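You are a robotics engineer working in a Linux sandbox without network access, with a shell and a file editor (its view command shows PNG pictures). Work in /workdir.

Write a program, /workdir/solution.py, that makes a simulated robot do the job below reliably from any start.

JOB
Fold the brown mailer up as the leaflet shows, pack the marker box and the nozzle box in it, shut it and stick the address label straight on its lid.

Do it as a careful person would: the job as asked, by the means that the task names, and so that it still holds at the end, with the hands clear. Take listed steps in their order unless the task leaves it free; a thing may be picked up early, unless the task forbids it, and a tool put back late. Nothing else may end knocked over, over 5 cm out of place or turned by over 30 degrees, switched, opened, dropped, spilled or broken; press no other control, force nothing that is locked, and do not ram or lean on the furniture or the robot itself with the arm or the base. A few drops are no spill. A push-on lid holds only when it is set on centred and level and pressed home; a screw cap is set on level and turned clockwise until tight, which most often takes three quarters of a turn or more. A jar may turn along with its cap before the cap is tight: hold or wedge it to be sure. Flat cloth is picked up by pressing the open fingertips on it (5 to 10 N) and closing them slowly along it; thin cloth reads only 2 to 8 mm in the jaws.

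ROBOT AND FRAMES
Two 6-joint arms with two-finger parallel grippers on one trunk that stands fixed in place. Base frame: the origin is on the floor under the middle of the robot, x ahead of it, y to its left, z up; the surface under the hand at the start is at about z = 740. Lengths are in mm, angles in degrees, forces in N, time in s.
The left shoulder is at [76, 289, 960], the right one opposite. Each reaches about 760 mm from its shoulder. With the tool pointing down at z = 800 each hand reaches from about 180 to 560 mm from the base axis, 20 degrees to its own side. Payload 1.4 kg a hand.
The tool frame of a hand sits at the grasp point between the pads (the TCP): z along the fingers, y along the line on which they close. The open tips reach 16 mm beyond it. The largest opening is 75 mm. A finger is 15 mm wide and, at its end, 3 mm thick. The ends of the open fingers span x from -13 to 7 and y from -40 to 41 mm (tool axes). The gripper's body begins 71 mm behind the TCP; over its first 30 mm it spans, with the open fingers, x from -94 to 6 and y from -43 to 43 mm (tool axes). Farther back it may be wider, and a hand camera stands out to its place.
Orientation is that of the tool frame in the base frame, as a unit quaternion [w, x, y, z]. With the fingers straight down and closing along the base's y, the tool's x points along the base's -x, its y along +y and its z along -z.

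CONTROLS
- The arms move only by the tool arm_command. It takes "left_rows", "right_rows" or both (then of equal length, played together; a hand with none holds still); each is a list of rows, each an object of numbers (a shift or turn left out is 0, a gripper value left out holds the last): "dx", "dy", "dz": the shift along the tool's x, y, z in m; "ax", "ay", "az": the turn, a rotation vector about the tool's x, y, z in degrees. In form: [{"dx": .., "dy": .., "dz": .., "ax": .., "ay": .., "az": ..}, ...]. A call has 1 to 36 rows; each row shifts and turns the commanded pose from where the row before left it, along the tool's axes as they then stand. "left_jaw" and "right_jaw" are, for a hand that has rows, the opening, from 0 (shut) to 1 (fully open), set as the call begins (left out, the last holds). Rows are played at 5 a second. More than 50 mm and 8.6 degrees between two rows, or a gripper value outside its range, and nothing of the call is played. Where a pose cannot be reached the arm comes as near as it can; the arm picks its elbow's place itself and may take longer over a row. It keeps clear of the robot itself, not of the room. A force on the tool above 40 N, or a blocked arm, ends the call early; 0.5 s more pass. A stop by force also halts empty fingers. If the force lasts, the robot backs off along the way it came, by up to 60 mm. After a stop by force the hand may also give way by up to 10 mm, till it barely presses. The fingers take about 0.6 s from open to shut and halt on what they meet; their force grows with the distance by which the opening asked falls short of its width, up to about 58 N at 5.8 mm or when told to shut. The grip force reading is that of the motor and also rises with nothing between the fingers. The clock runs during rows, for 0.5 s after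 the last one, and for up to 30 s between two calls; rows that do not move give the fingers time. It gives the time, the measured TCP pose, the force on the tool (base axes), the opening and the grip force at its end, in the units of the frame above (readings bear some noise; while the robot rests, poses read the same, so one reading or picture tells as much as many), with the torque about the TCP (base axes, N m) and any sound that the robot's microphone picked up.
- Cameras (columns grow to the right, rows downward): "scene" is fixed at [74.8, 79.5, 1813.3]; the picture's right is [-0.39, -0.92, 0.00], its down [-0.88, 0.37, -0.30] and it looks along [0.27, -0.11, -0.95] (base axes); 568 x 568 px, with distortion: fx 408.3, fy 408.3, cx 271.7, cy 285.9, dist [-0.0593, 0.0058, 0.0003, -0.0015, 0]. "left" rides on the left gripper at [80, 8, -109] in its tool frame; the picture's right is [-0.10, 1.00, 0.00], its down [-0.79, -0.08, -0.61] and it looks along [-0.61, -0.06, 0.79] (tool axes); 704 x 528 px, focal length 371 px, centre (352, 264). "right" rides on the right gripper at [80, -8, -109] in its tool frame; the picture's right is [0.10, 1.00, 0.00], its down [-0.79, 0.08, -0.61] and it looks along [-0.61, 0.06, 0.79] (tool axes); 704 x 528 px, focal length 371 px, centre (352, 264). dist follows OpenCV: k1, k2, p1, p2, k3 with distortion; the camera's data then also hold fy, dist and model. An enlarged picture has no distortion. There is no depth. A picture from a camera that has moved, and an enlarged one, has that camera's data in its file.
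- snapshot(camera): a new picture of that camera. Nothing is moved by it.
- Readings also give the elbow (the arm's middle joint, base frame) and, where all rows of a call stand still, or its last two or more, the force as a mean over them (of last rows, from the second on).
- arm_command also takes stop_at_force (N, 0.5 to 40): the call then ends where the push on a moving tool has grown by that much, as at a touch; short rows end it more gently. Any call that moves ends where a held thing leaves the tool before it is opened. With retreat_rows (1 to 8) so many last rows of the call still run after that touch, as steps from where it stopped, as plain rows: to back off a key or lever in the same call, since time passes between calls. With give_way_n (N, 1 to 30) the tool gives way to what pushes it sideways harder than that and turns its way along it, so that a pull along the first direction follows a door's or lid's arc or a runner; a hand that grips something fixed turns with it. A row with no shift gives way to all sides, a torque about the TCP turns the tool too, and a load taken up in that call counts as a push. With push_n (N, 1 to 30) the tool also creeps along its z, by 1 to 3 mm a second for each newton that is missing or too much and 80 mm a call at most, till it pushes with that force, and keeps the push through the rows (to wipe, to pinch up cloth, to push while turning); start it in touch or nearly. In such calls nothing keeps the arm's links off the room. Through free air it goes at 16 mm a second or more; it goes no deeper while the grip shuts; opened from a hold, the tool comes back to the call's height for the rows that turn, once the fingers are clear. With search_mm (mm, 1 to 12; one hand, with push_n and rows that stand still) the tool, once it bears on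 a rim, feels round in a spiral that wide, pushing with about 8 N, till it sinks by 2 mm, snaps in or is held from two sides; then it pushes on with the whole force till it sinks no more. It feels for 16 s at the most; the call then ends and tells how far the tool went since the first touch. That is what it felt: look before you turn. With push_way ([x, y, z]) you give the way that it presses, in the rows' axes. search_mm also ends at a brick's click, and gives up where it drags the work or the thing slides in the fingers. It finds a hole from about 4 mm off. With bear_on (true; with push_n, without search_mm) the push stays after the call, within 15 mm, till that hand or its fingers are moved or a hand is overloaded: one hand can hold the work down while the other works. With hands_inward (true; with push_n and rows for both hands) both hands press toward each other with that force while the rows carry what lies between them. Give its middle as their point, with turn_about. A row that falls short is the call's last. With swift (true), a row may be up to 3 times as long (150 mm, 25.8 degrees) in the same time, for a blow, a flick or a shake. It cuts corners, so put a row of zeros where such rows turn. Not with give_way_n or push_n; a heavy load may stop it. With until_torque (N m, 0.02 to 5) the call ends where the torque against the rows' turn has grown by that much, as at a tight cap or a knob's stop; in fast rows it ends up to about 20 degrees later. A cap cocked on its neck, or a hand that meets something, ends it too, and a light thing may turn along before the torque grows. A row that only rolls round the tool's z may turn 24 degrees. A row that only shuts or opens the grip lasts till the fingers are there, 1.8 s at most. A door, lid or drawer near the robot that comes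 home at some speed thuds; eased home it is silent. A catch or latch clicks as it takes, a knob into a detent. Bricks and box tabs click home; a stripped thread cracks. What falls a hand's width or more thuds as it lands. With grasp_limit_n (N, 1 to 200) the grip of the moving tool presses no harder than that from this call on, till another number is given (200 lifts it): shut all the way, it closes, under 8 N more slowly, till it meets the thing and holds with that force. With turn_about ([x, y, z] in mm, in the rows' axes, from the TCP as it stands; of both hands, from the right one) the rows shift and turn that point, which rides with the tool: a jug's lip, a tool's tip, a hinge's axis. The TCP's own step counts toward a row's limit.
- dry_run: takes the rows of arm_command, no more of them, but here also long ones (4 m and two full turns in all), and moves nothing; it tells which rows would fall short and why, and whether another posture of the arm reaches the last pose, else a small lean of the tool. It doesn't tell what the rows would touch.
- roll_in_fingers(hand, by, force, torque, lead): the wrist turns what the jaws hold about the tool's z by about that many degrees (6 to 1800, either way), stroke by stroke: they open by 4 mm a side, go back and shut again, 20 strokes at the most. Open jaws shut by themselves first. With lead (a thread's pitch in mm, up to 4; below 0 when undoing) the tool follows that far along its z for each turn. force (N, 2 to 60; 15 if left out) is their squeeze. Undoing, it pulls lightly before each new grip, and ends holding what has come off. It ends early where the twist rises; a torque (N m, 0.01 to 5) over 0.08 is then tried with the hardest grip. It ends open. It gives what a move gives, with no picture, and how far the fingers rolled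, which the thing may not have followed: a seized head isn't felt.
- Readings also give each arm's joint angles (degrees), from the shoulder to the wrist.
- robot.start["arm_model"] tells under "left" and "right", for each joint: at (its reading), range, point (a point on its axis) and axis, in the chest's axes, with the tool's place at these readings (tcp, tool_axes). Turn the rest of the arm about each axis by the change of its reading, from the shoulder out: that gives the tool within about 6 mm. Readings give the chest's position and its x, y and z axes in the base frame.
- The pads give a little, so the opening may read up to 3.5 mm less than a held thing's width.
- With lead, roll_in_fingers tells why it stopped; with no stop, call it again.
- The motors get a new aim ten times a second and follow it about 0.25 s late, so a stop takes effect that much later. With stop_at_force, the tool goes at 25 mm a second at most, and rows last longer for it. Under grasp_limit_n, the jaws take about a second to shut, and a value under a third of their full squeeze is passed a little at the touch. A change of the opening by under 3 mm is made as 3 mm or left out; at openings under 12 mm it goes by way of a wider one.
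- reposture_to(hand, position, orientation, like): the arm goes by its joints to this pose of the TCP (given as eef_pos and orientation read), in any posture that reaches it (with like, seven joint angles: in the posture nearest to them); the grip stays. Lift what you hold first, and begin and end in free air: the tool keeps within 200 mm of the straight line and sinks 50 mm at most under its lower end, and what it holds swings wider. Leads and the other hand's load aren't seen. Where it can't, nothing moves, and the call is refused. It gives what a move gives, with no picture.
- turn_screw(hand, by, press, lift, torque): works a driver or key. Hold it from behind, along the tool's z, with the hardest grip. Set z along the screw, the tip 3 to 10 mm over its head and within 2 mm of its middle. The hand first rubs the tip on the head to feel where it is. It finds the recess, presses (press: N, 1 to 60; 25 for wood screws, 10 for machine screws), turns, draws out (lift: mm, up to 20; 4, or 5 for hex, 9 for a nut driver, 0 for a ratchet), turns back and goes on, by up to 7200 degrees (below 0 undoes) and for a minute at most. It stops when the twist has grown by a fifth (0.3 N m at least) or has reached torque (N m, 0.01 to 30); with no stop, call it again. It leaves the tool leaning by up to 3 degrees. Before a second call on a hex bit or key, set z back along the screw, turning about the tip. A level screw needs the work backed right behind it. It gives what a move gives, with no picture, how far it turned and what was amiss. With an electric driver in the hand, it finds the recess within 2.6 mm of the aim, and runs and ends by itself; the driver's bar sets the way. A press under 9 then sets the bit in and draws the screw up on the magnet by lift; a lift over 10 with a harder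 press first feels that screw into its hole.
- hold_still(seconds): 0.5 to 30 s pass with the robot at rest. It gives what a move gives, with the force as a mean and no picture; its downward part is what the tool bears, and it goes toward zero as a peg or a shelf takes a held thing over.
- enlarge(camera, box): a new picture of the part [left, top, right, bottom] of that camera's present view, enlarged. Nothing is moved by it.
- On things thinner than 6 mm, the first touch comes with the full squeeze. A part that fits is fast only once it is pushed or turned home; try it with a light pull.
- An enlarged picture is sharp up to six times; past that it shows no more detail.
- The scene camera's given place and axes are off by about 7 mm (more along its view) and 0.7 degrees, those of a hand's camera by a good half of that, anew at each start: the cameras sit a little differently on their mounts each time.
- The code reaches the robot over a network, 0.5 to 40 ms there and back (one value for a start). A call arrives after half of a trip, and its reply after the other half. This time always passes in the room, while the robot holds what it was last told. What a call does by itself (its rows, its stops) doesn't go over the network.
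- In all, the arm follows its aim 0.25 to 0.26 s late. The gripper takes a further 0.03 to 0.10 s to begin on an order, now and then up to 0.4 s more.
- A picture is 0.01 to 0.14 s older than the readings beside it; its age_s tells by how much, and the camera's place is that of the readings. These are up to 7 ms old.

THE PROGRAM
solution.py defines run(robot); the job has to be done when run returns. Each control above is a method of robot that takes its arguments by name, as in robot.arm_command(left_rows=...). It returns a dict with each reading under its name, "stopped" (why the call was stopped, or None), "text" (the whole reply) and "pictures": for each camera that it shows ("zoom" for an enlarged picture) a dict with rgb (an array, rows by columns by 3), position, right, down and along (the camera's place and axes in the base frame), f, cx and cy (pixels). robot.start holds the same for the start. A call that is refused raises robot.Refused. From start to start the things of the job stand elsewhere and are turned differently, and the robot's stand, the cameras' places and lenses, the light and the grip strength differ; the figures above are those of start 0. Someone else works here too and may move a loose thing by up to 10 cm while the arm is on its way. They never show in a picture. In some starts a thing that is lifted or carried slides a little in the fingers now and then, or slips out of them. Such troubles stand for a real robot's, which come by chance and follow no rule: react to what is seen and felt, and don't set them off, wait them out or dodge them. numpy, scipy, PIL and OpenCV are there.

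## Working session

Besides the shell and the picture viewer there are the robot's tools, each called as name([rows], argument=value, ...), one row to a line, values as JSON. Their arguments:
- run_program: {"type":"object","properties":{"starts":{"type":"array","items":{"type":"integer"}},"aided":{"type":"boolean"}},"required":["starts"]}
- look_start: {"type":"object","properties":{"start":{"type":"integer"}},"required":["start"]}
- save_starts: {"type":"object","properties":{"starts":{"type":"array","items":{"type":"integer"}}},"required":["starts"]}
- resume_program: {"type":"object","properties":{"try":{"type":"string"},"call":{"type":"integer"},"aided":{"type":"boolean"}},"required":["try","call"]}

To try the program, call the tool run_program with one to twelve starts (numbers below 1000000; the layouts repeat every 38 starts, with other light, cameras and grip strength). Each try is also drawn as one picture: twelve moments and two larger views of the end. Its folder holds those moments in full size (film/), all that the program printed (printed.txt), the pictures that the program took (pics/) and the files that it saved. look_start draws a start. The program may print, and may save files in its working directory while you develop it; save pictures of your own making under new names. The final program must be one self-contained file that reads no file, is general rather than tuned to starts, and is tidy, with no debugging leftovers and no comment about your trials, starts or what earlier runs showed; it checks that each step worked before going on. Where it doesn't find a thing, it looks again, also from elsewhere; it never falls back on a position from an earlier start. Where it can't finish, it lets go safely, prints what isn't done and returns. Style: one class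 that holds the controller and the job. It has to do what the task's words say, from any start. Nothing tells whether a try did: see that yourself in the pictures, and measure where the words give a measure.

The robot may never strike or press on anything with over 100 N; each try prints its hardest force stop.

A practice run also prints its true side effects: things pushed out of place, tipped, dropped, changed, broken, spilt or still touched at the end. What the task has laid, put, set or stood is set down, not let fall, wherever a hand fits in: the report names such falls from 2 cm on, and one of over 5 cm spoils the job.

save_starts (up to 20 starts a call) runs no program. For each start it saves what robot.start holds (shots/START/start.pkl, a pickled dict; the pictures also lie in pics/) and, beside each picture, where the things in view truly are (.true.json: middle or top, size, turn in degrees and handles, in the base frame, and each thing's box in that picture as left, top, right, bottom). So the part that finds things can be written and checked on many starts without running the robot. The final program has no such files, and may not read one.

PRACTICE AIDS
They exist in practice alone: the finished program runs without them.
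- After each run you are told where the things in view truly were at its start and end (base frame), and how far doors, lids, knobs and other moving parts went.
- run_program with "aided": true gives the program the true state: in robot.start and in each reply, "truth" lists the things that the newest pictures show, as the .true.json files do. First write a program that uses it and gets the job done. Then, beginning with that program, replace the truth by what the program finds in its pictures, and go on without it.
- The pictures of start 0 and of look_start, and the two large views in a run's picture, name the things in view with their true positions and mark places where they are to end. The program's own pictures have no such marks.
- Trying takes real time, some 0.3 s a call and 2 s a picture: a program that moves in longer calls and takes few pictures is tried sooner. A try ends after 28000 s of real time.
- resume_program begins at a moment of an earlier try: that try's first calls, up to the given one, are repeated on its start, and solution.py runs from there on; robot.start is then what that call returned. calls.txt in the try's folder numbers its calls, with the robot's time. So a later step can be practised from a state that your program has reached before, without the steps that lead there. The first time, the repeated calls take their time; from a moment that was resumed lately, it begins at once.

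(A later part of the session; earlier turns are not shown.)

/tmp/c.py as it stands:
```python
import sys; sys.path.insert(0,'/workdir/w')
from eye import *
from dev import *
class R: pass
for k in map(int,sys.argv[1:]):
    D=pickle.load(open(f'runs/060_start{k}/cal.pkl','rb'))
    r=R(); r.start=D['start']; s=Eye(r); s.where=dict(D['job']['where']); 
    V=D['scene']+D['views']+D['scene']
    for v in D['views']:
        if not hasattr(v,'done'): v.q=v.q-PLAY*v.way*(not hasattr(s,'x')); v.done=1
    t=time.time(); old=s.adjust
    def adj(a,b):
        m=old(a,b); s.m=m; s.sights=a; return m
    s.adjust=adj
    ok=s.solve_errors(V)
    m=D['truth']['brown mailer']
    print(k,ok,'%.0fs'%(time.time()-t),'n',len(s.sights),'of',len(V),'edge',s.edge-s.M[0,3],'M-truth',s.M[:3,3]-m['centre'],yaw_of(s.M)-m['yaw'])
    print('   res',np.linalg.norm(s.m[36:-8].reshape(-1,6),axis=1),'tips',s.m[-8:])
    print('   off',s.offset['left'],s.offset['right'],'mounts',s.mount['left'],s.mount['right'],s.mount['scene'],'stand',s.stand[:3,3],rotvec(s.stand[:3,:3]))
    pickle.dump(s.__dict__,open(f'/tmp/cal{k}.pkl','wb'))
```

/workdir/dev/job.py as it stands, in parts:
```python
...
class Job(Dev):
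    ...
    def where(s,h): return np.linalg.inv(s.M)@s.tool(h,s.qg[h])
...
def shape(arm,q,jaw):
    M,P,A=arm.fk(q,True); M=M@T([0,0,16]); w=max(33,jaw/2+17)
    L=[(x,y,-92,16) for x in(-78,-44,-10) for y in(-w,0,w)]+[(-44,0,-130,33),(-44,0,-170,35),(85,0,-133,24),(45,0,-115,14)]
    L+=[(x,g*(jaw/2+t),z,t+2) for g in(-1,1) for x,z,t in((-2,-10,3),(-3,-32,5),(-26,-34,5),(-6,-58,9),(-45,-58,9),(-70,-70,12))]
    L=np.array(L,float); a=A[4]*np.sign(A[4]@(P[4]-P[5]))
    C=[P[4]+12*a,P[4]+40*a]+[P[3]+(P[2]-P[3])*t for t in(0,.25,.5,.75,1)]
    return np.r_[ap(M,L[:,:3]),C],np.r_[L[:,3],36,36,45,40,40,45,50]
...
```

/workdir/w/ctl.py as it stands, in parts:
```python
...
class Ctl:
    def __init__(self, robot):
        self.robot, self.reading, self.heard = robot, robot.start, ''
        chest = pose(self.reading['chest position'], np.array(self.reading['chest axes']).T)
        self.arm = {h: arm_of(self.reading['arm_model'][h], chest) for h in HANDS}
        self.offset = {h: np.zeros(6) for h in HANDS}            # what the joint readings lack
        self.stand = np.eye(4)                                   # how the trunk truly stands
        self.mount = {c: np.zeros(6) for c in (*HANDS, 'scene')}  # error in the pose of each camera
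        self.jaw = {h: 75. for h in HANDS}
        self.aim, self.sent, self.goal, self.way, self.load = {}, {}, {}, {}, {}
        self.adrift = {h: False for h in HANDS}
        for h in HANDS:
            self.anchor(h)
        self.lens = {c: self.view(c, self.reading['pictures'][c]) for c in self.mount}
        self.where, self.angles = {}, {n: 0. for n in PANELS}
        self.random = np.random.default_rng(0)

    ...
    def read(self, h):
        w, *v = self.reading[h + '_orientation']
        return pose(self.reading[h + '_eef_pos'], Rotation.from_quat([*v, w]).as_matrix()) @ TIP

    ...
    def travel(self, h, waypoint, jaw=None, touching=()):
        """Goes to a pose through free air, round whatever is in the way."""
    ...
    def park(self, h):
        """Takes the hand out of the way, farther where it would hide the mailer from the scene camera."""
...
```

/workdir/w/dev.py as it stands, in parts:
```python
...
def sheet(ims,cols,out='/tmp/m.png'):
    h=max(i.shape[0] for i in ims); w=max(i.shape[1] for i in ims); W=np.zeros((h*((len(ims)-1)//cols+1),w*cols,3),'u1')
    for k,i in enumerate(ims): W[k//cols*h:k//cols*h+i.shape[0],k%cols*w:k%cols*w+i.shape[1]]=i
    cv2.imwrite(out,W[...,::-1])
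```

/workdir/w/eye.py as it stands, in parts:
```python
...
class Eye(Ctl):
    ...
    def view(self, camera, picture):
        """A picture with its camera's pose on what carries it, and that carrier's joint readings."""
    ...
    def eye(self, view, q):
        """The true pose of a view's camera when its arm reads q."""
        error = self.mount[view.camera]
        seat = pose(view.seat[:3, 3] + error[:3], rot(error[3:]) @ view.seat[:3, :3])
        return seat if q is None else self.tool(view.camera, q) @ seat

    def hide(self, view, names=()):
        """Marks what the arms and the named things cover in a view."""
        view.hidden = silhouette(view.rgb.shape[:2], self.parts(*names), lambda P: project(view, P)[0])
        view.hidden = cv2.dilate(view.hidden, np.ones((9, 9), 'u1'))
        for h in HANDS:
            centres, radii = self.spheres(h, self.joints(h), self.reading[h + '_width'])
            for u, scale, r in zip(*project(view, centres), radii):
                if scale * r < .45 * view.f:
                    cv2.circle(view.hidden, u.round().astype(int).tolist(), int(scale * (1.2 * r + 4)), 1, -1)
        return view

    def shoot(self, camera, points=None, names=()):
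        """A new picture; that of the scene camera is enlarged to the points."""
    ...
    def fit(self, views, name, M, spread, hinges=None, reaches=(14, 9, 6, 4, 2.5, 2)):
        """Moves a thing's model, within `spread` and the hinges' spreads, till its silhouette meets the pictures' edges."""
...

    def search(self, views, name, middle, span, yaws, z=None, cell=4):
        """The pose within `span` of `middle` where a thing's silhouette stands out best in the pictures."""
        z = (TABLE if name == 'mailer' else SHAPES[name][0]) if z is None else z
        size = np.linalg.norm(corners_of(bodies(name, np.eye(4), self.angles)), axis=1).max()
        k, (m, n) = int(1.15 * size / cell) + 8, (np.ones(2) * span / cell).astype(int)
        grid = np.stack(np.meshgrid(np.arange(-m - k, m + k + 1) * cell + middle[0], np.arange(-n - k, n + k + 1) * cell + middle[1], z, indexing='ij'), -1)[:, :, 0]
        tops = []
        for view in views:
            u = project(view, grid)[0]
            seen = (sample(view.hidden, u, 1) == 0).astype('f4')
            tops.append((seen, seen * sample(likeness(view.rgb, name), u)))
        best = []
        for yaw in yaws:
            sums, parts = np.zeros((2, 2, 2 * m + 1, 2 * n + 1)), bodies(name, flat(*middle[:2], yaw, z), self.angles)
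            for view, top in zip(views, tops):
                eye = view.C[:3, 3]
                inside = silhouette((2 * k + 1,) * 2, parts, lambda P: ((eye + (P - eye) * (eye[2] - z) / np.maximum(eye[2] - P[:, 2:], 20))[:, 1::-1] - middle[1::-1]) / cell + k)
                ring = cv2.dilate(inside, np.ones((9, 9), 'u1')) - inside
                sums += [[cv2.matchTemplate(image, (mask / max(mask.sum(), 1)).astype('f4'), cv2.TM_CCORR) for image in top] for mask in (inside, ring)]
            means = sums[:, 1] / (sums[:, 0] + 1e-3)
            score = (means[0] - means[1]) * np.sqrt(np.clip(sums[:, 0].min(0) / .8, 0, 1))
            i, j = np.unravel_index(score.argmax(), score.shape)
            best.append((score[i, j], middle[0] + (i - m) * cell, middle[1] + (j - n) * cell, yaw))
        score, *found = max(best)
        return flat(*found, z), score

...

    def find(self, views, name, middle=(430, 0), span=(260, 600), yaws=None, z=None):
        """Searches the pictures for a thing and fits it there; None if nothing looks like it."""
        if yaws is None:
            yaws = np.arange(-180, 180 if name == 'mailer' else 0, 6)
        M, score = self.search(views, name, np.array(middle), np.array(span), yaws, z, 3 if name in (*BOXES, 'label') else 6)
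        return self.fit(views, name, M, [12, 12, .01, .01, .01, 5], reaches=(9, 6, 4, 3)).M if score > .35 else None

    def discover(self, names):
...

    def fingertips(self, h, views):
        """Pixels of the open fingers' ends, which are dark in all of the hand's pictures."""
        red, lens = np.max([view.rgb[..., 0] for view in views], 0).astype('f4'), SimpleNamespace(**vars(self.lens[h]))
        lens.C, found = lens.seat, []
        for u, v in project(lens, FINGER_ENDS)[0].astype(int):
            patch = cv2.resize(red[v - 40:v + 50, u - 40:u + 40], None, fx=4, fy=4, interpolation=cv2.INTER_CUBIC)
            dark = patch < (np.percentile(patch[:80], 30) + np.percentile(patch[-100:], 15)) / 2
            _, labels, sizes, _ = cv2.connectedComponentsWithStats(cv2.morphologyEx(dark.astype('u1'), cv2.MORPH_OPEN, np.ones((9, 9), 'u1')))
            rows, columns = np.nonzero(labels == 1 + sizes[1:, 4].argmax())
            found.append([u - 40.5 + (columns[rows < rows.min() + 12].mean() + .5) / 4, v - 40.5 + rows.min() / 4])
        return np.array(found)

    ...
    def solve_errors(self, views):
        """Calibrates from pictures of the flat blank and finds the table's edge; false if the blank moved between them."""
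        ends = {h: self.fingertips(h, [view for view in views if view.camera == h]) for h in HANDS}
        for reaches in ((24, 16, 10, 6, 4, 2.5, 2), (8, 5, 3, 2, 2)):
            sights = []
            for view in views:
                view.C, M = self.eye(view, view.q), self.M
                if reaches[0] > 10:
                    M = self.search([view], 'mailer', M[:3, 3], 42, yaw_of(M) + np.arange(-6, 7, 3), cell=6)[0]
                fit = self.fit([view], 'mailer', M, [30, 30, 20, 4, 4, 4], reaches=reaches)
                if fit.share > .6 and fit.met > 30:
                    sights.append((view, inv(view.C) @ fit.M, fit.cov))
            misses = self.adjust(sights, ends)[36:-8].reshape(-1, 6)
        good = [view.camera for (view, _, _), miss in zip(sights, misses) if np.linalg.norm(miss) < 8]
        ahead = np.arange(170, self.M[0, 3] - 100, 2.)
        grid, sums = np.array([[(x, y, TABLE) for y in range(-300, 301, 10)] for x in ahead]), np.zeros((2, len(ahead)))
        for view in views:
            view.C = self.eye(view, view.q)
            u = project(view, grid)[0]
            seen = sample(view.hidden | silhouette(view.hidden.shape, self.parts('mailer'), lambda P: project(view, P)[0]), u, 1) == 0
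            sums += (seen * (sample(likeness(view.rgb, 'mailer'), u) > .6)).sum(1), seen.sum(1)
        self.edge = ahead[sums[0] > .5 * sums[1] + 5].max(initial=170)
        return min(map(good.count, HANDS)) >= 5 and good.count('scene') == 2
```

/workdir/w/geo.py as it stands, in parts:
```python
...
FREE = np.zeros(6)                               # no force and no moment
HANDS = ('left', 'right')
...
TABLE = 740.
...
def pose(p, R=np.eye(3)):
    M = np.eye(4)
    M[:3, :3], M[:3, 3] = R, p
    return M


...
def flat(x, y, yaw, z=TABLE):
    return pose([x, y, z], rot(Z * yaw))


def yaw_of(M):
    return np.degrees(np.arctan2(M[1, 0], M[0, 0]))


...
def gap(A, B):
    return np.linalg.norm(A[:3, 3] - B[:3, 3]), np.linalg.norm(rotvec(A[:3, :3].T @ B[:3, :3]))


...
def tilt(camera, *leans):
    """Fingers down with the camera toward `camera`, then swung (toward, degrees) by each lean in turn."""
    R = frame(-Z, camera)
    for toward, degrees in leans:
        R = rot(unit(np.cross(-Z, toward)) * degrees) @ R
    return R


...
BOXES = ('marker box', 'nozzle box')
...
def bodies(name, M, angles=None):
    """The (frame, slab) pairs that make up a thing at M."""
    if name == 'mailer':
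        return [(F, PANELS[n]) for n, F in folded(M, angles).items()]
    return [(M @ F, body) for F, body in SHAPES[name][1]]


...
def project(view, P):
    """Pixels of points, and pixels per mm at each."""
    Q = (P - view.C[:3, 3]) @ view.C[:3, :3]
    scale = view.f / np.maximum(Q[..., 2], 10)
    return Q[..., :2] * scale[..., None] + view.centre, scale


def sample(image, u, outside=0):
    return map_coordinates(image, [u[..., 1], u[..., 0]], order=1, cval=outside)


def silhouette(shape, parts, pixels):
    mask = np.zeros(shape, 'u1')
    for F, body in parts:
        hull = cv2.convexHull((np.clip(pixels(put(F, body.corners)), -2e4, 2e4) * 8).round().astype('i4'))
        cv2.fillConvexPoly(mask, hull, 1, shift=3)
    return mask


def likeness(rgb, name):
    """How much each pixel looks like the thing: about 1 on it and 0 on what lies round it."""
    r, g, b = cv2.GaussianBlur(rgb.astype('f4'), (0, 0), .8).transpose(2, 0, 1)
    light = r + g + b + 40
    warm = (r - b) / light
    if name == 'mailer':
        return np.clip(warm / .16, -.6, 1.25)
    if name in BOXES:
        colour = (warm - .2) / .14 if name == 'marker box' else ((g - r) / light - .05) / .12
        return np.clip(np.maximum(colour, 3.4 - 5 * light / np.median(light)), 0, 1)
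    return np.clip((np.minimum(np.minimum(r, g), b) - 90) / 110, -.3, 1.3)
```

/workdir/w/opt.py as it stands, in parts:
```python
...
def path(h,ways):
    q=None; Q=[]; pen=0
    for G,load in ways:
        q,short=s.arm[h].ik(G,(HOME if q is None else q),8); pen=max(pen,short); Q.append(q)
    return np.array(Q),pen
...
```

View /tmp/m.png

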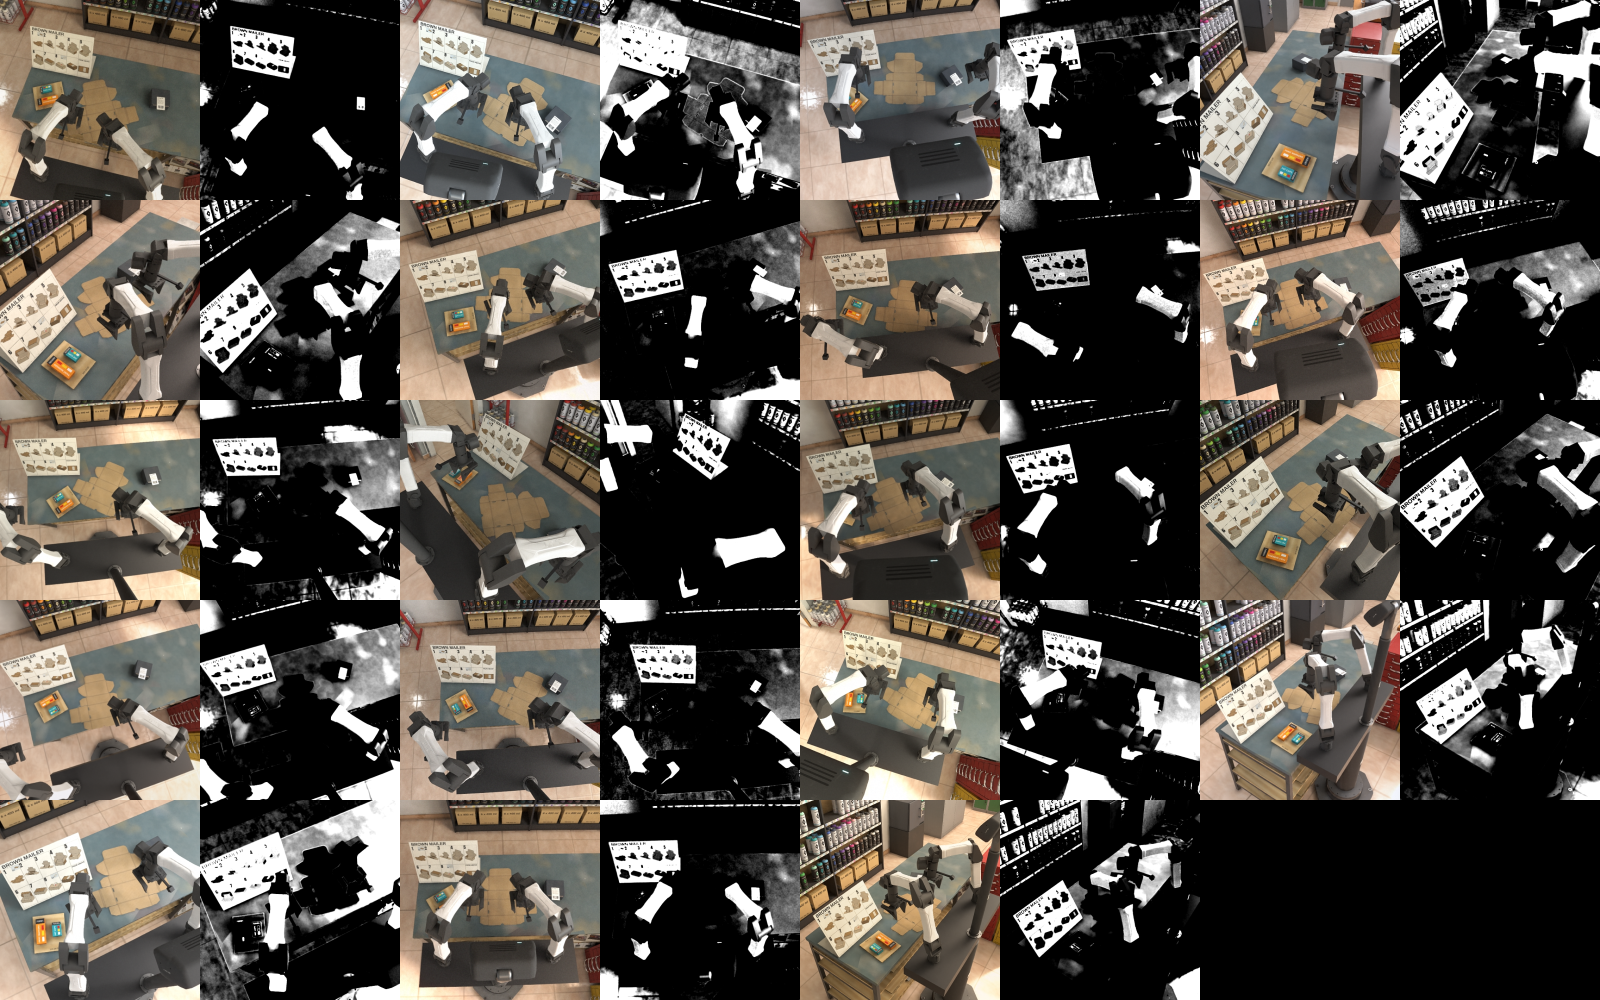

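```bash
cd /workdir && python - <<'E'
s=open('w/geo.py').read()
i=s.index("def likeness")
s=s[:i]+'''def likeness(rgb, name, whole=True):
    """How much each pixel looks like the thing: about 1 on it, 0 round it. Boxes have a black end, which only counts if `whole`."""
    r, g, b = cv2.GaussianBlur(rgb.astype('f4'), (0, 0), .8).transpose(2, 0, 1)
    light = r + g + b + 40
    warm, red = (r - b) / light, (r - g) / light
    if name == 'mailer':
        return np.clip(warm / .16, -.6, 1.25)
    if name in BOXES:
        colour = (warm - .2) / .12 if name == 'marker box' else (-red - .05) / .08
        return np.clip(np.maximum(colour, (3.4 - 5 * light / np.median(light)) * whole), 0, 1)
    pale = np.clip((np.minimum(np.minimum(r, g), b) - 90) / 50, 0, 1)
    if name == 'label':
        return np.clip((np.minimum(np.minimum(r, g), b) - 90) / 110, -.3, 1.3)
    return pale * np.clip(np.minimum(2.2 - red / .022, 1.2 + red / .012), 0, 1)
'''
open('w/geo.py','w').write(s)
s=open('w/eye.py').read()
s=s.replace("seen * sample(likeness(view.rgb, name), u)","seen * sample(likeness(view.rgb, name, False), u)")
s=s.replace("""        M, score = self.search(views, name, np.array(middle), np.array(span), yaws, z, 3 if name in (*BOXES, 'label') else 6)
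        return self.fit(views, name, M, [12, 12, .01, .01, .01, 5], reaches=(9, 6, 4, 3)).M if score > .35 else None
""","""        cell = 3 if name in (*BOXES, 'label') else 6
        M = self.search(views, name, np.array(middle), np.array(span), yaws, z, cell)[0]
        for _ in range(2):
            M, score = self.search(views, name, M[:3, 3], 10 * cell, yaw_of(M) + np.arange(-12, 13, 3), z, cell)
        return self.fit(views, name, M, [12, 12, .01, .01, .01, 5], reaches=(14, 9, 6, 4, 3)).M if score > .3 else None
""")
open('w/eye.py','w').write(s)
E
(python /tmp/a.py 0 19 > /tmp/c1.txt &  python /tmp/a.py 19 38 > /tmp/c2.txt; wait; cat /tmp/c1.txt /tmp/c2.txt)
```

```text
0 mai 0.74  10  -1 | mar 0.48  22  -5 | noz 0.59  16  -1 | lab 0.66  17   0 | lea 0.47 [222. 410.] -92 4.8s
1 mai 0.51  14   0 | mar 0.65 1031  -6 | noz 0.35  27  10 | lab 0.68  14   0 | lea 0.60 [277. 348.] -90 3.6s
2 mai 0.79  16  -1 | mar 0.51  15  -1 | noz 0.48   2   0 | lab 0.95   7  -2 | lea 0.66 [188. 340.] -86 4.6s
3 mai 0.78  18   0 | mar NONE 0.26 | noz 0.46  19 -69 | lab 0.82  12  -1 | lea 0.35 [186. 460.] -90 3.9s
4 mai 0.91   5  -2 | mar 0.54  10  -5 | noz 0.55   5   0 | lab 0.86  16   0 | lea 0.59 [255. 314.] -80 3.7s
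5 mai 0.83   6   0 | mar 0.59   4   0 | noz 0.45   8  61 | lab 0.79   6  -3 | lea 0.47 [192. 357.] -90 4.6s
6 mai 0.88   9   0 | mar 0.51 549 -41 | noz 0.54  10   3 | lab 0.92  23   2 | lea NONE 0.29 3.6s
7 mai 0.79  13   0 | mar 0.48   9   0 | noz 0.52   8  -1 | lab 0.97  18  -1 | lea 0.70 [214. 391.] -92 3.9s
8 mai 0.78  15   0 | mar 0.45  14   0 | noz 0.53  13   0 | lab 0.73  18   0 | lea 0.61 [168. 380.] -87 3.6s
9 mai 0.77   5   2 | mar 0.44  29   6 | noz 0.38  33 -83 | lab 0.99   8   2 | lea 0.43 [222. 342.] -94 3.9s
10 mai 0.78   7   0 | mar 0.46  35   0 | noz 0.45  16  -1 | lab 0.89  13   1 | lea 0.51 [227. 366.] -95 4.8s
11 mai 0.69  26   1 | mar 0.52  22  -1 | noz 0.34  19 -16 | lab 0.61  41  -5 | lea 0.61 [181. 333.] -96 4.5s
12 mai 0.90   6   0 | mar 0.48  10  -1 | noz 0.46  30  -3 | lab 0.82   1  -1 | lea 0.55 [177. 343.] -92 4.9s
13 mai 0.77  11  -1 | mar 0.55  25   0 | noz 0.51  14   8 | lab 0.81  12  87 | lea 0.53 [256. 297.] -90 4.9s
14 mai 0.88   1   1 | mar 0.58   3   3 | noz 0.54   3   0 | lab 0.95   5   1 | lea 0.71 [185. 419.] -90 4.7s
15 mai 0.87  11   0 | mar 0.52  12  -1 | noz 0.39  13 -68 | lab 0.93  16  85 | lea 0.48 [208. 362.] -88 4.9s
16 mai 0.84  12   0 | mar 0.50  19   0 | noz 0.54  13   0 | lab 0.48 [404. 566.] -39 | lea 0.65 [256. 320.] -86 4.9s
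17 mai 0.66   4   0 | mar 0.47 852 -44 | noz 0.33  57  -1 | lab 0.83   3   0 | lea 0.68 [204. 363.] -95 4.0s
18 mai 0.78   9   0 | mar 0.61  12   4 | noz 0.60   7   2 | lab 0.55  11   1 | lea 0.61 [249. 399.] -94 4.1s
19 mai 0.82   5   0 | mar 0.57   5  -2 | noz 0.49   4  -2 | lab 0.43 616 -61 | lea 0.60 [223. 361.] -87 4.4s
20 mai 0.62   4   0 | mar 0.64  37   0 | noz NONE 0.14 | lab 0.84   4   0 | lea 0.66 [273. 361.] -90 3.8s
21 mai 0.68   7   0 | mar 0.46   0   0 | noz 0.37   8  16 | lab 0.64 1034 -17 | lea 0.68 [269. 296.] -90 3.8s
22 mai 0.75   2   0 | mar 0.48 589 -84 | noz NONE 0.21 | lab 0.95  36  -5 | lea 0.61 [165. 446.] -99 3.6s
23 mai 0.50  22   0 | mar 0.46 909  51 | noz 0.30  12   1 | lab 1.02   9   5 | lea 0.63 [294. 287.] -86 3.7s
24 mai 0.63  14   0 | mar 0.36 958 -12 | noz 0.34  11   1 | lab 0.61 654 -54 | lea 0.47 [255. 397.] -88 4.2s
25 mai 0.55  16   0 | mar 0.62 949 -13 | noz NONE 0.28 | lab 0.85  14   0 | lea 0.72 [266. 326.] -89 3.9s
26 mai 0.79   3   0 | mar 0.48  12  -2 | noz 0.41  11  -1 | lab 0.55 616  11 | lea 0.50 [167. 377.] -91 3.6s
27 mai 0.67   6   0 | mar 0.32 985  69 | noz 0.37  19  17 | lab 1.04   9   0 | lea 0.73 [206. 383.] -94 3.7s
28 mai 0.83  13  -3 | mar 0.53  19   2 | noz 0.50  35 -12 | lab 0.82  15   0 | lea 0.62 [247. 336.] -88 3.7s
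29 mai 0.79   3   2 | mar 0.38  19   0 | noz 0.45  11 -17 | lab 0.86  15   3 | lea 0.33 [285. 419.] -89 4.3s
30 mai 0.81   6   3 | mar 0.47  19   1 | noz 0.52  25   1 | lab 0.75   5   0 | lea 0.56 [171. 420.] -91 4.7s
31 mai 0.75   8   0 | mar 0.45  24   0 | noz 0.33  11 -33 | lab 0.97  46  -1 | lea 0.74 [171. 377.] -94 5.0s
32 mai 0.78   9   2 | mar 0.55   8   5 | noz 0.49   8  88 | lab 0.95  11   0 | lea 0.69 [209. 372.] -88 4.8s
33 mai 0.72  19  -2 | mar 0.50  26   0 | noz 0.39  17  63 | lab 0.90  15  -7 | lea 0.77 [174. 351.] -91 4.9s
34 mai 0.71   9   0 | mar 0.60   8   0 | noz 0.43   7  -2 | lab 0.52  14   1 | lea 0.58 [286. 388.] -89 4.4s
35 mai 0.77  23   1 | mar 0.56  33   3 | noz 0.42  40  71 | lab 0.60  13   0 | lea 0.66 [180. 351.] -87 4.8s
36 mai 0.78  11   0 | mar 0.51   9   0 | noz 0.48  26  56 | lab 0.87  10   0 | lea 0.71 [192. 259.] -82 4.1s
37 mai 0.56  13   0 | mar 0.43  13   6 | noz 0.39  15  12 | lab 0.78  16   1 | lea 0.59 [176. 358.] -89 4.3s
```

```bash
cd /workdir && cat > /tmp/d.py <<'E'
import sys,json; sys.path.insert(0,'/workdir/w')
from eye import *
from dev import *
ims=[]
for k in range(0,38):
    S=pickle.load(open(f'/workdir/shots/{k}/start.pkl','rb')); rgb=S['pictures']['scene']['rgb']
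    T={t['name']:t for t in json.load(open(f'/workdir/shots/{k}/pics/000_scene.true.json'))['things']}
    if 'marker box' not in T or 'nozzle box' not in T: continue
    key=[x for x in T['marker box'] if 'box' in x or 'pic' in x][0]
    a,b=np.array(T['marker box'][key]),np.array(T['nozzle box'][key]); c=((np.minimum(a,b)[:2]+np.maximum(a,b)[2:])/2).astype(int)
    p=cv2.getRectSubPix(rgb,(110,110),tuple(map(float,c)))
    r,g,b=cv2.GaussianBlur(p.astype('f4'),(0,0),.8).transpose(2,0,1); light=r+g+b+40
    red=(r-g)/light; warm=(r-b)/light
    o=warm>np.percentile(warm,97); t=red<np.percentile(red,1.5)
    print(k,'orange',p[o].mean(0).round(),'%.2f %.2f'%(red[o].mean(),warm[o].mean()),'teal',p[t].mean(0).round(),'%.2f %.2f'%(red[t].mean(),warm[t].mean()), 'med',np.median(rgb.sum(2)+40))
    ims.append(cv2.resize(p,(165,165),interpolation=cv2.INTER_CUBIC))
sheet(ims,9)
E
python /tmp/d.py | awk 'NR%2==0'
```

```text
1 orange [197. 105.  27.] 0.25 0.45 teal [ 47. 120. 115.] -0.21 -0.20 med 311.0Traceback (most recent call last):
  File "/tmp/d.py", line 10, in <module>
    a,b=np.array(T['marker box'][key]),np.array(T['nozzle box'][key]); c=((np.minimum(a,b)[:2]+np.maximum(a,b)[2:])/2).astype(int)
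                                                ~~~~~~~~~~~~~~~^^^^^
KeyError: 'box'
```

View /tmp/m.png

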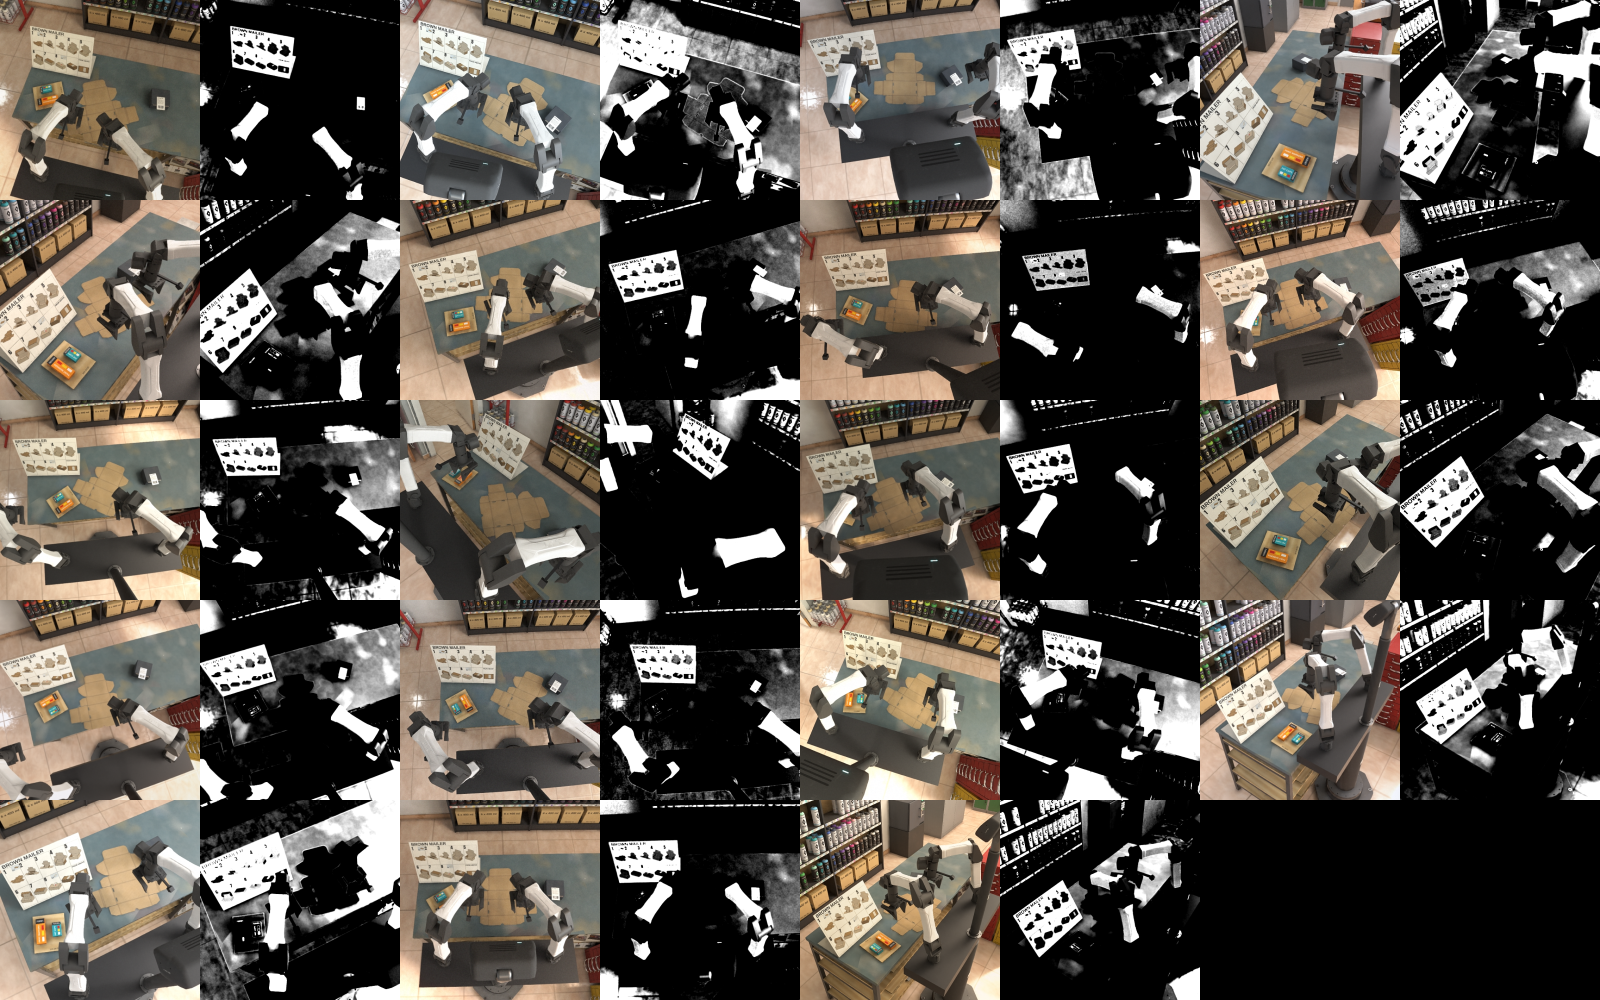

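```bash
cd /workdir && sed -i "s/    key=.*/    key='box'\n    if key not in T['marker box'] or key not in T['nozzle box']: continue/" /tmp/d.py && python /tmp/d.py | awk 'NR%2==0'
```

```text
1 orange [197. 105.  27.] 0.25 0.45 teal [ 47. 120. 115.] -0.21 -0.20 med 311.0
4 orange [193.  99.  29.] 0.26 0.45 teal [ 47. 123. 122.] -0.22 -0.22 med 283.0
6 orange [168.  87.  33.] 0.25 0.41 teal [ 35. 125. 134.] -0.26 -0.29 med 317.0
8 orange [128.  98.  65.] 0.09 0.19 teal [67. 79. 74.] -0.04 -0.02 med 339.0
10 orange [200. 101.  30.] 0.26 0.45 teal [ 63. 145. 138.] -0.20 -0.18 med 404.0
13 orange [205. 111.  31.] 0.25 0.44 teal [ 57. 125. 120.] -0.19 -0.17 med 336.0
16 orange [219. 112.  40.] 0.26 0.43 teal [ 49. 151. 160.] -0.25 -0.27 med 371.0
18 orange [221. 122.  46.] 0.23 0.40 teal [ 58. 147. 154.] -0.21 -0.23 med 394.0
20 orange [193. 107.  44.] 0.22 0.38 teal [ 64. 134. 129.] -0.18 -0.16 med 338.0
23 orange [193.  98.  29.] 0.27 0.45 teal [ 45. 135. 138.] -0.24 -0.25 med 356.0
25 orange [227. 135.  50.] 0.21 0.39 teal [ 72. 157. 160.] -0.19 -0.19 med 424.0
27 orange [219. 127.  39.] 0.22 0.42 teal [ 60. 142. 146.] -0.20 -0.21 med 389.0
31 orange [211. 117.  43.] 0.23 0.40 teal [ 62. 140. 146.] -0.19 -0.20 med 395.0
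33 orange [247. 137.  46.] 0.24 0.43 teal [ 59. 174. 186.] -0.24 -0.27 med 478.0
35 orange [155. 120.  76.] 0.09 0.20 teal [ 50. 117. 121.] -0.19 -0.20 med 366.0
37 orange [177.  93.  30.] 0.25 0.43 teal [ 65. 131. 121.] -0.17 -0.14 med 344.0
```

```bash
cd /workdir && python - <<'E'
s=open('w/geo.py').read()
i=s.index("def likeness")
s=s[:i]+'''def likeness(rgb, name, whole=True):
    """How much each pixel looks like the thing: about 1 on it, 0 round it. A box's black end only counts if `whole`."""
    r, g, b = cv2.GaussianBlur(rgb.astype('f4'), (0, 0), .8).transpose(2, 0, 1)
    light, pale = r + g + b + 40, np.minimum(np.minimum(r, g), b) - 90
    red, yellow = (r - g) / light, (g - b) / light
    if name == 'mailer':
        return np.clip((red + yellow) / .16, -.6, 1.25)
    if name == 'label':
        return np.clip(pale / 110, -.3, 1.3)
    if name == 'leaflet':
        return np.clip(pale / 50, 0, 1) * np.clip(np.minimum(2.2 - red / .022, 1.2 + red / .012), 0, 1)
    colour = np.minimum((red - .12) / .07, (yellow - .06) / .06) if name == 'marker box' else (-red - .07) / .07
    return np.clip(np.maximum(colour, (3.4 - 5 * light / np.median(light)) * whole), 0, 1)
'''
open('w/geo.py','w').write(s)

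s=open('w/eye.py').read()
s=s.replace('''    def hide(self, view, names=()):
        """Marks what the arms and the named things cover in a view."""
        view.hidden = silhouette(view.rgb.shape[:2], self.parts(*names), lambda P: project(view, P)[0])
        view.hidden = cv2.dilate(view.hidden, np.ones((9, 9), 'u1'))
''','''    def hide(self, view, names=()):
        """Marks what the arms and the named things cover in a view, and with these things all that lies off the table."""
        view.hidden = silhouette(view.rgb.shape[:2], self.parts(*names), lambda P: project(view, P)[0])
        view.hidden = cv2.dilate(view.hidden, np.ones((9, 9), 'u1'))
        if names:
            v, u = np.indices(view.hidden.shape, 'f4')
            dx, dz = ((u - view.centre[0]) * row[0] + (v - view.centre[1]) * row[1] + view.f * row[2] for row in view.C[[0, 2]])
            x = view.C[0, 3] + dx * (TABLE - view.C[2, 3]) / np.minimum(dz, -1)
            view.hidden[(x < self.table[0]) | (x > self.table[1])] = 1
''')
s=s.replace("def search(self, views, name, middle, span, yaws, z=None, cell=4):","def search(self, views, name, middle, span, yaws, z=None, cell=4, whole=True):")
s=s.replace("likeness(view.rgb, name, False), u)","likeness(view.rgb, name, whole), u)")
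i=s.index("    def find(self"); j=s.index("    def fingertips")
s=s[:i]+'''    def find(self, views, name, middle=(450, 0), span=(280, 620), z=None):
        """Searches the pictures for a thing and fits it there; None if nothing looks like it."""
        cell, least = {'mailer': (6, .35), 'leaflet': (6, .33), 'label': (3, .6)}.get(name, (3, .3))
        yaws = np.arange(*{'mailer': (-180, 180), 'leaflet': (-120, -59)}.get(name, (-180, 0)), 6)
        M, score = self.search(views, name, np.array(middle), np.array(span), yaws, z, cell, False)
        M, near = self.search(views, name, M[:3, 3], 10 * cell, yaws, z, cell)
        if max(score, near * (name not in BOXES)) < least:
            return None
        M = self.search(views, name, M[:3, 3], 5 * cell, yaw_of(M) + np.arange(-6, 7, 2), z, cell)[0]
        return self.fit(views, name, M, [12, 12, .01, .01, .01, 5], reaches=(12, 8, 5, 3, 2)).M

    def discover(self, *names, least=0):
        """Finds things on the table. The hands look from at least so many more places, and from others while any is missing."""
        views = [self.shoot('scene', np.array([(x, y, TABLE) for x in (150, 750) for y in (-620, 620)]))] + [self.shoot(h) for h in HANDS]
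        missing = list(names)
        for count, (h, x, y) in enumerate(((None, 0, 0), ('left', 360, 340), ('right', 400, -390), ('left', 340, 80), ('right', 340, -130))):
            if h:
                self.travel(h, (pose([x, y, 1010], tilt(-X, (X, -12))), FREE), 75)
                views.append(self.shoot(h))
                self.park(h)
            for name in list(missing) * (count >= least):
                M = self.find(views, name, *(((620, 0), (240, 620)) if name == 'leaflet' else ()))
                if M is not None:
                    self.where[name] = M
                    missing.remove(name)
            if not missing:
                return
        raise RuntimeError(f"cannot find the {' or the '.join(missing)}")

    def scan(self, views, hinge):
        """The angle of a hinge at which the mailer's silhouette best covers the brown in the pictures."""
        angles = np.arange(0, 121, 4)
        gains = -np.abs(angles - self.angles[hinge]) * 2.
        for view in views:
            worth = (np.clip(likeness(view.rgb, 'mailer'), 0, 1) - .5) * (view.hidden == 0) / project(view, self.M[:3, 3])[1] ** 2
            for i, angle in enumerate(angles):
                parts = bodies('mailer', self.M, {**self.angles, hinge: angle})
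                gains[i] += worth[silhouette(worth.shape, parts, lambda P: project(view, P)[0]) > 0].sum()
        return float(angles[gains.argmax()])

    def look(self, *hinges):
        """Finds the mailer anew, with the angles of the named hinges. Tells how far it lies from where it was thought to be."""
        before, views, spread = self.M, self.views('mailer'), [8, 8, .01, .01, .01, 3]
        for hinge in hinges:
            self.angles[hinge] = self.scan(views, hinge)
        fit = self.fit(views, 'mailer', before, spread, dict.fromkeys(hinges, 5))
        if fit.share < .7:
            views = self.views('mailer', margin=120)
            self.where['mailer'] = self.search(views, 'mailer', before[:3, 3], 140, yaw_of(before) + np.arange(-40, 41, 4))[0]
            for hinge in hinges:
                self.angles[hinge] = self.scan(views, hinge)
            moved = self.fit(views, 'mailer', self.M, spread, dict.fromkeys(hinges, 5))
            fit = moved if moved.share > fit.share + .1 else fit
        self.where['mailer'], self.angles = flat(*fit.M[:2, 3], yaw_of(fit.M)), fit.angles
        far, turn = gap(before, self.M)
        return far + 2 * turn

'''+s[j:]
i=s.index("        ahead = np.arange(170"); j=s.index("        return min(map(good")
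s=s[:i]+'''        ahead = np.arange(160, 1100, 3.)
        grid, sums = np.array([[(x, y, TABLE) for y in range(-300, 301, 10)] for x in ahead]), np.zeros((2, len(ahead)))
        for view in views:
            view.C = self.eye(view, view.q)
            u = project(view, grid)[0]
            seen = sample(view.hidden | silhouette(view.hidden.shape, self.parts('mailer'), lambda P: project(view, P)[0]), u, 1) == 0
            sums += (seen * (sample(likeness(view.rgb, 'mailer'), u) > .45)).sum(1), seen.sum(1)
        off = ahead[sums[0] > .5 * sums[1] + 5]
        self.table = off[off < self.M[0, 3] - 100].max(initial=160), off[off > self.M[0, 3] + 250].min(initial=1100)
'''+s[j:]
open('w/eye.py','w').write(s)
s=open('w/ctl.py').read()
s=s.replace("""        self.random = np""","""        self.table = 160, 1100                                   # its front and back edge
        self.random = np""")
open('w/ctl.py','w').write(s)
E
sed -i "s/'edge',s.edge-s.M\[0,3\]/'table',s.table/" /tmp/c.py; python /tmp/c.py 4 6 19 22 32 35 | grep table
sed -i "s/M=s.find(V,n,.*/M=s.find(V,n,*(((620,0),(240,620)) if n=='leaflet' else ()))/" /tmp/a.py
(python /tmp/a.py 0 19 > /tmp/c1.txt &  python /tmp/a.py 19 38 > /tmp/c2.txt; wait; cat /tmp/c1.txt /tmp/c2.txt | cut -d'|' -f2-4 | pr -2 -t -w 150)
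```

```text
4 True 4s n 22 of 22 table (np.float64(172.0), np.float64(772.0)) M-truth [ 4.8 -3.  -1. ] -0.5691057181356882
6 True 4s n 22 of 22 table (np.float64(262.0), np.float64(1100.0)) M-truth [-2.5  2.7 -1. ] -0.27548911409350296
19 True 4s n 22 of 22 table (np.float64(262.0), np.float64(1100.0)) M-truth [-0.8 -6.5 -1. ] -0.8245844171563164
22 True 4s n 22 of 22 table (np.float64(241.0), np.float64(1081.0)) M-truth [-19.1 -10.8  -1. ] -0.49957959908270766
32 True 4s n 22 of 22 table (np.float64(160.0), np.float64(1100.0)) M-truth [ 3.5  4.5 -1. ] 1.427990647643938
35 True 4s n 22 of 22 table (np.float64(205.0), np.float64(1027.0)) M-truth [-9.2  7.5 -1. ] 0.7741526221159916
 mar 0.44  11  -6 | noz 0.56  17  -1 | lab 0.66	 10 -84			    mar 0.49   5  -3 | noz 0.45	  4  -2 | lab NONE 0.43
 mar 0.41  23  -2 | noz 0.33  31   3 | lab 0.68	 14   0			    mar 0.55  37   1 | noz NONE 0.14 | lab 0.83	  4   0
 mar 0.33   5	0 | noz 0.45   2  -4 | lab 0.95	  7  -2			    mar 0.40   0   0 | noz 0.36	  8  14 | lab 0.65 1034 -18
 mar NONE 0.17 | noz 0.60  19	0 | lab 0.82  12  -1			    mar NONE 0.27 | noz NONE 0.22 | lab 0.96  36  -5
 mar 0.50   3	0 | noz 0.55   6  -2 | lab 0.86	 16   0			    mar 0.36  17   0 | noz NONE 0.28 | lab 1.04	  9   5
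 mar 0.38   3	0 | noz 0.65   5   0 | lab 0.79	  6  -3			    mar NONE 0.32 | noz 0.32  11   1 | lab 0.61 654 -54
 mar 0.40   1	1 | noz 0.48   2  -3 | lab 0.91	 23   2			    mar NONE 0.22 | noz NONE 0.22 | lab 0.85  14   0
 mar 0.40  10	0 | noz 0.49   8  -2 | lab 0.96	 18  -1			    mar NONE 0.28 | noz 0.38   3  21 | lab NONE 0.54
 mar 0.42  14	0 | noz 0.51  13   0 | lab 0.72	 18   0			    mar NONE 0.24 | noz 0.36  14  73 | lab 1.04	  9   0
 mar 0.37  29	6 | noz 0.36  26  34 | lab 1.00	  8   2			    mar 0.52  19   2 | noz 0.49	 33  -9 | lab 0.83  15	 0
 mar 0.35  37	0 | noz 0.45  10  -3 | lab 0.90	 13   1			    mar NONE 0.26 | noz 0.46   9   0 | lab 0.85	 15   3
 mar 0.41  22  -2 | noz 0.32  26 -18 | lab 0.61	 41  -5			    mar NONE 0.33 | noz 0.51  25   1 | lab 0.75	  5   0
 mar 0.41  10	0 | noz 0.44  30  -2 | lab 0.82	  1  -1			    mar 0.35  24   0 | noz 0.38	  4   1 | lab 0.97  46	-1
 mar 0.49  18  -1 | noz 0.49  16   0 | lab 0.80	 12  87			    mar 0.47  14   0 | noz 0.49	  6   3 | lab 0.96  11	 0
 mar 0.53   2	3 | noz 0.51   2   0 | lab 0.96	  5   1			    mar 0.38  26   0 | noz 0.47	 24 -15 | lab 0.90  15	-7
 mar 0.48  12  -1 | noz 0.40   8  -1 | lab 0.94	 16  89			    mar 0.57   7   1 | noz 0.40	 13   1 | lab NONE 0.52
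 mar NONE 0.35 | noz 0.52  13	0 | lab NONE 0.56			    mar 0.49  32   4 | noz 0.47	 33   4 | lab 0.61  13	 0
 mar 0.39   6	0 | noz 0.34  58   0 | lab 0.84	  3   0			    mar 0.44   8   1 | noz 0.48	 25  63 | lab 0.87  10	 0
 mar 0.50  12	4 | noz 0.58   7   3 | lab NONE 0.55			    mar 0.35  24   0 | noz 0.37	 16 -25 | lab 0.78  16	 0
```

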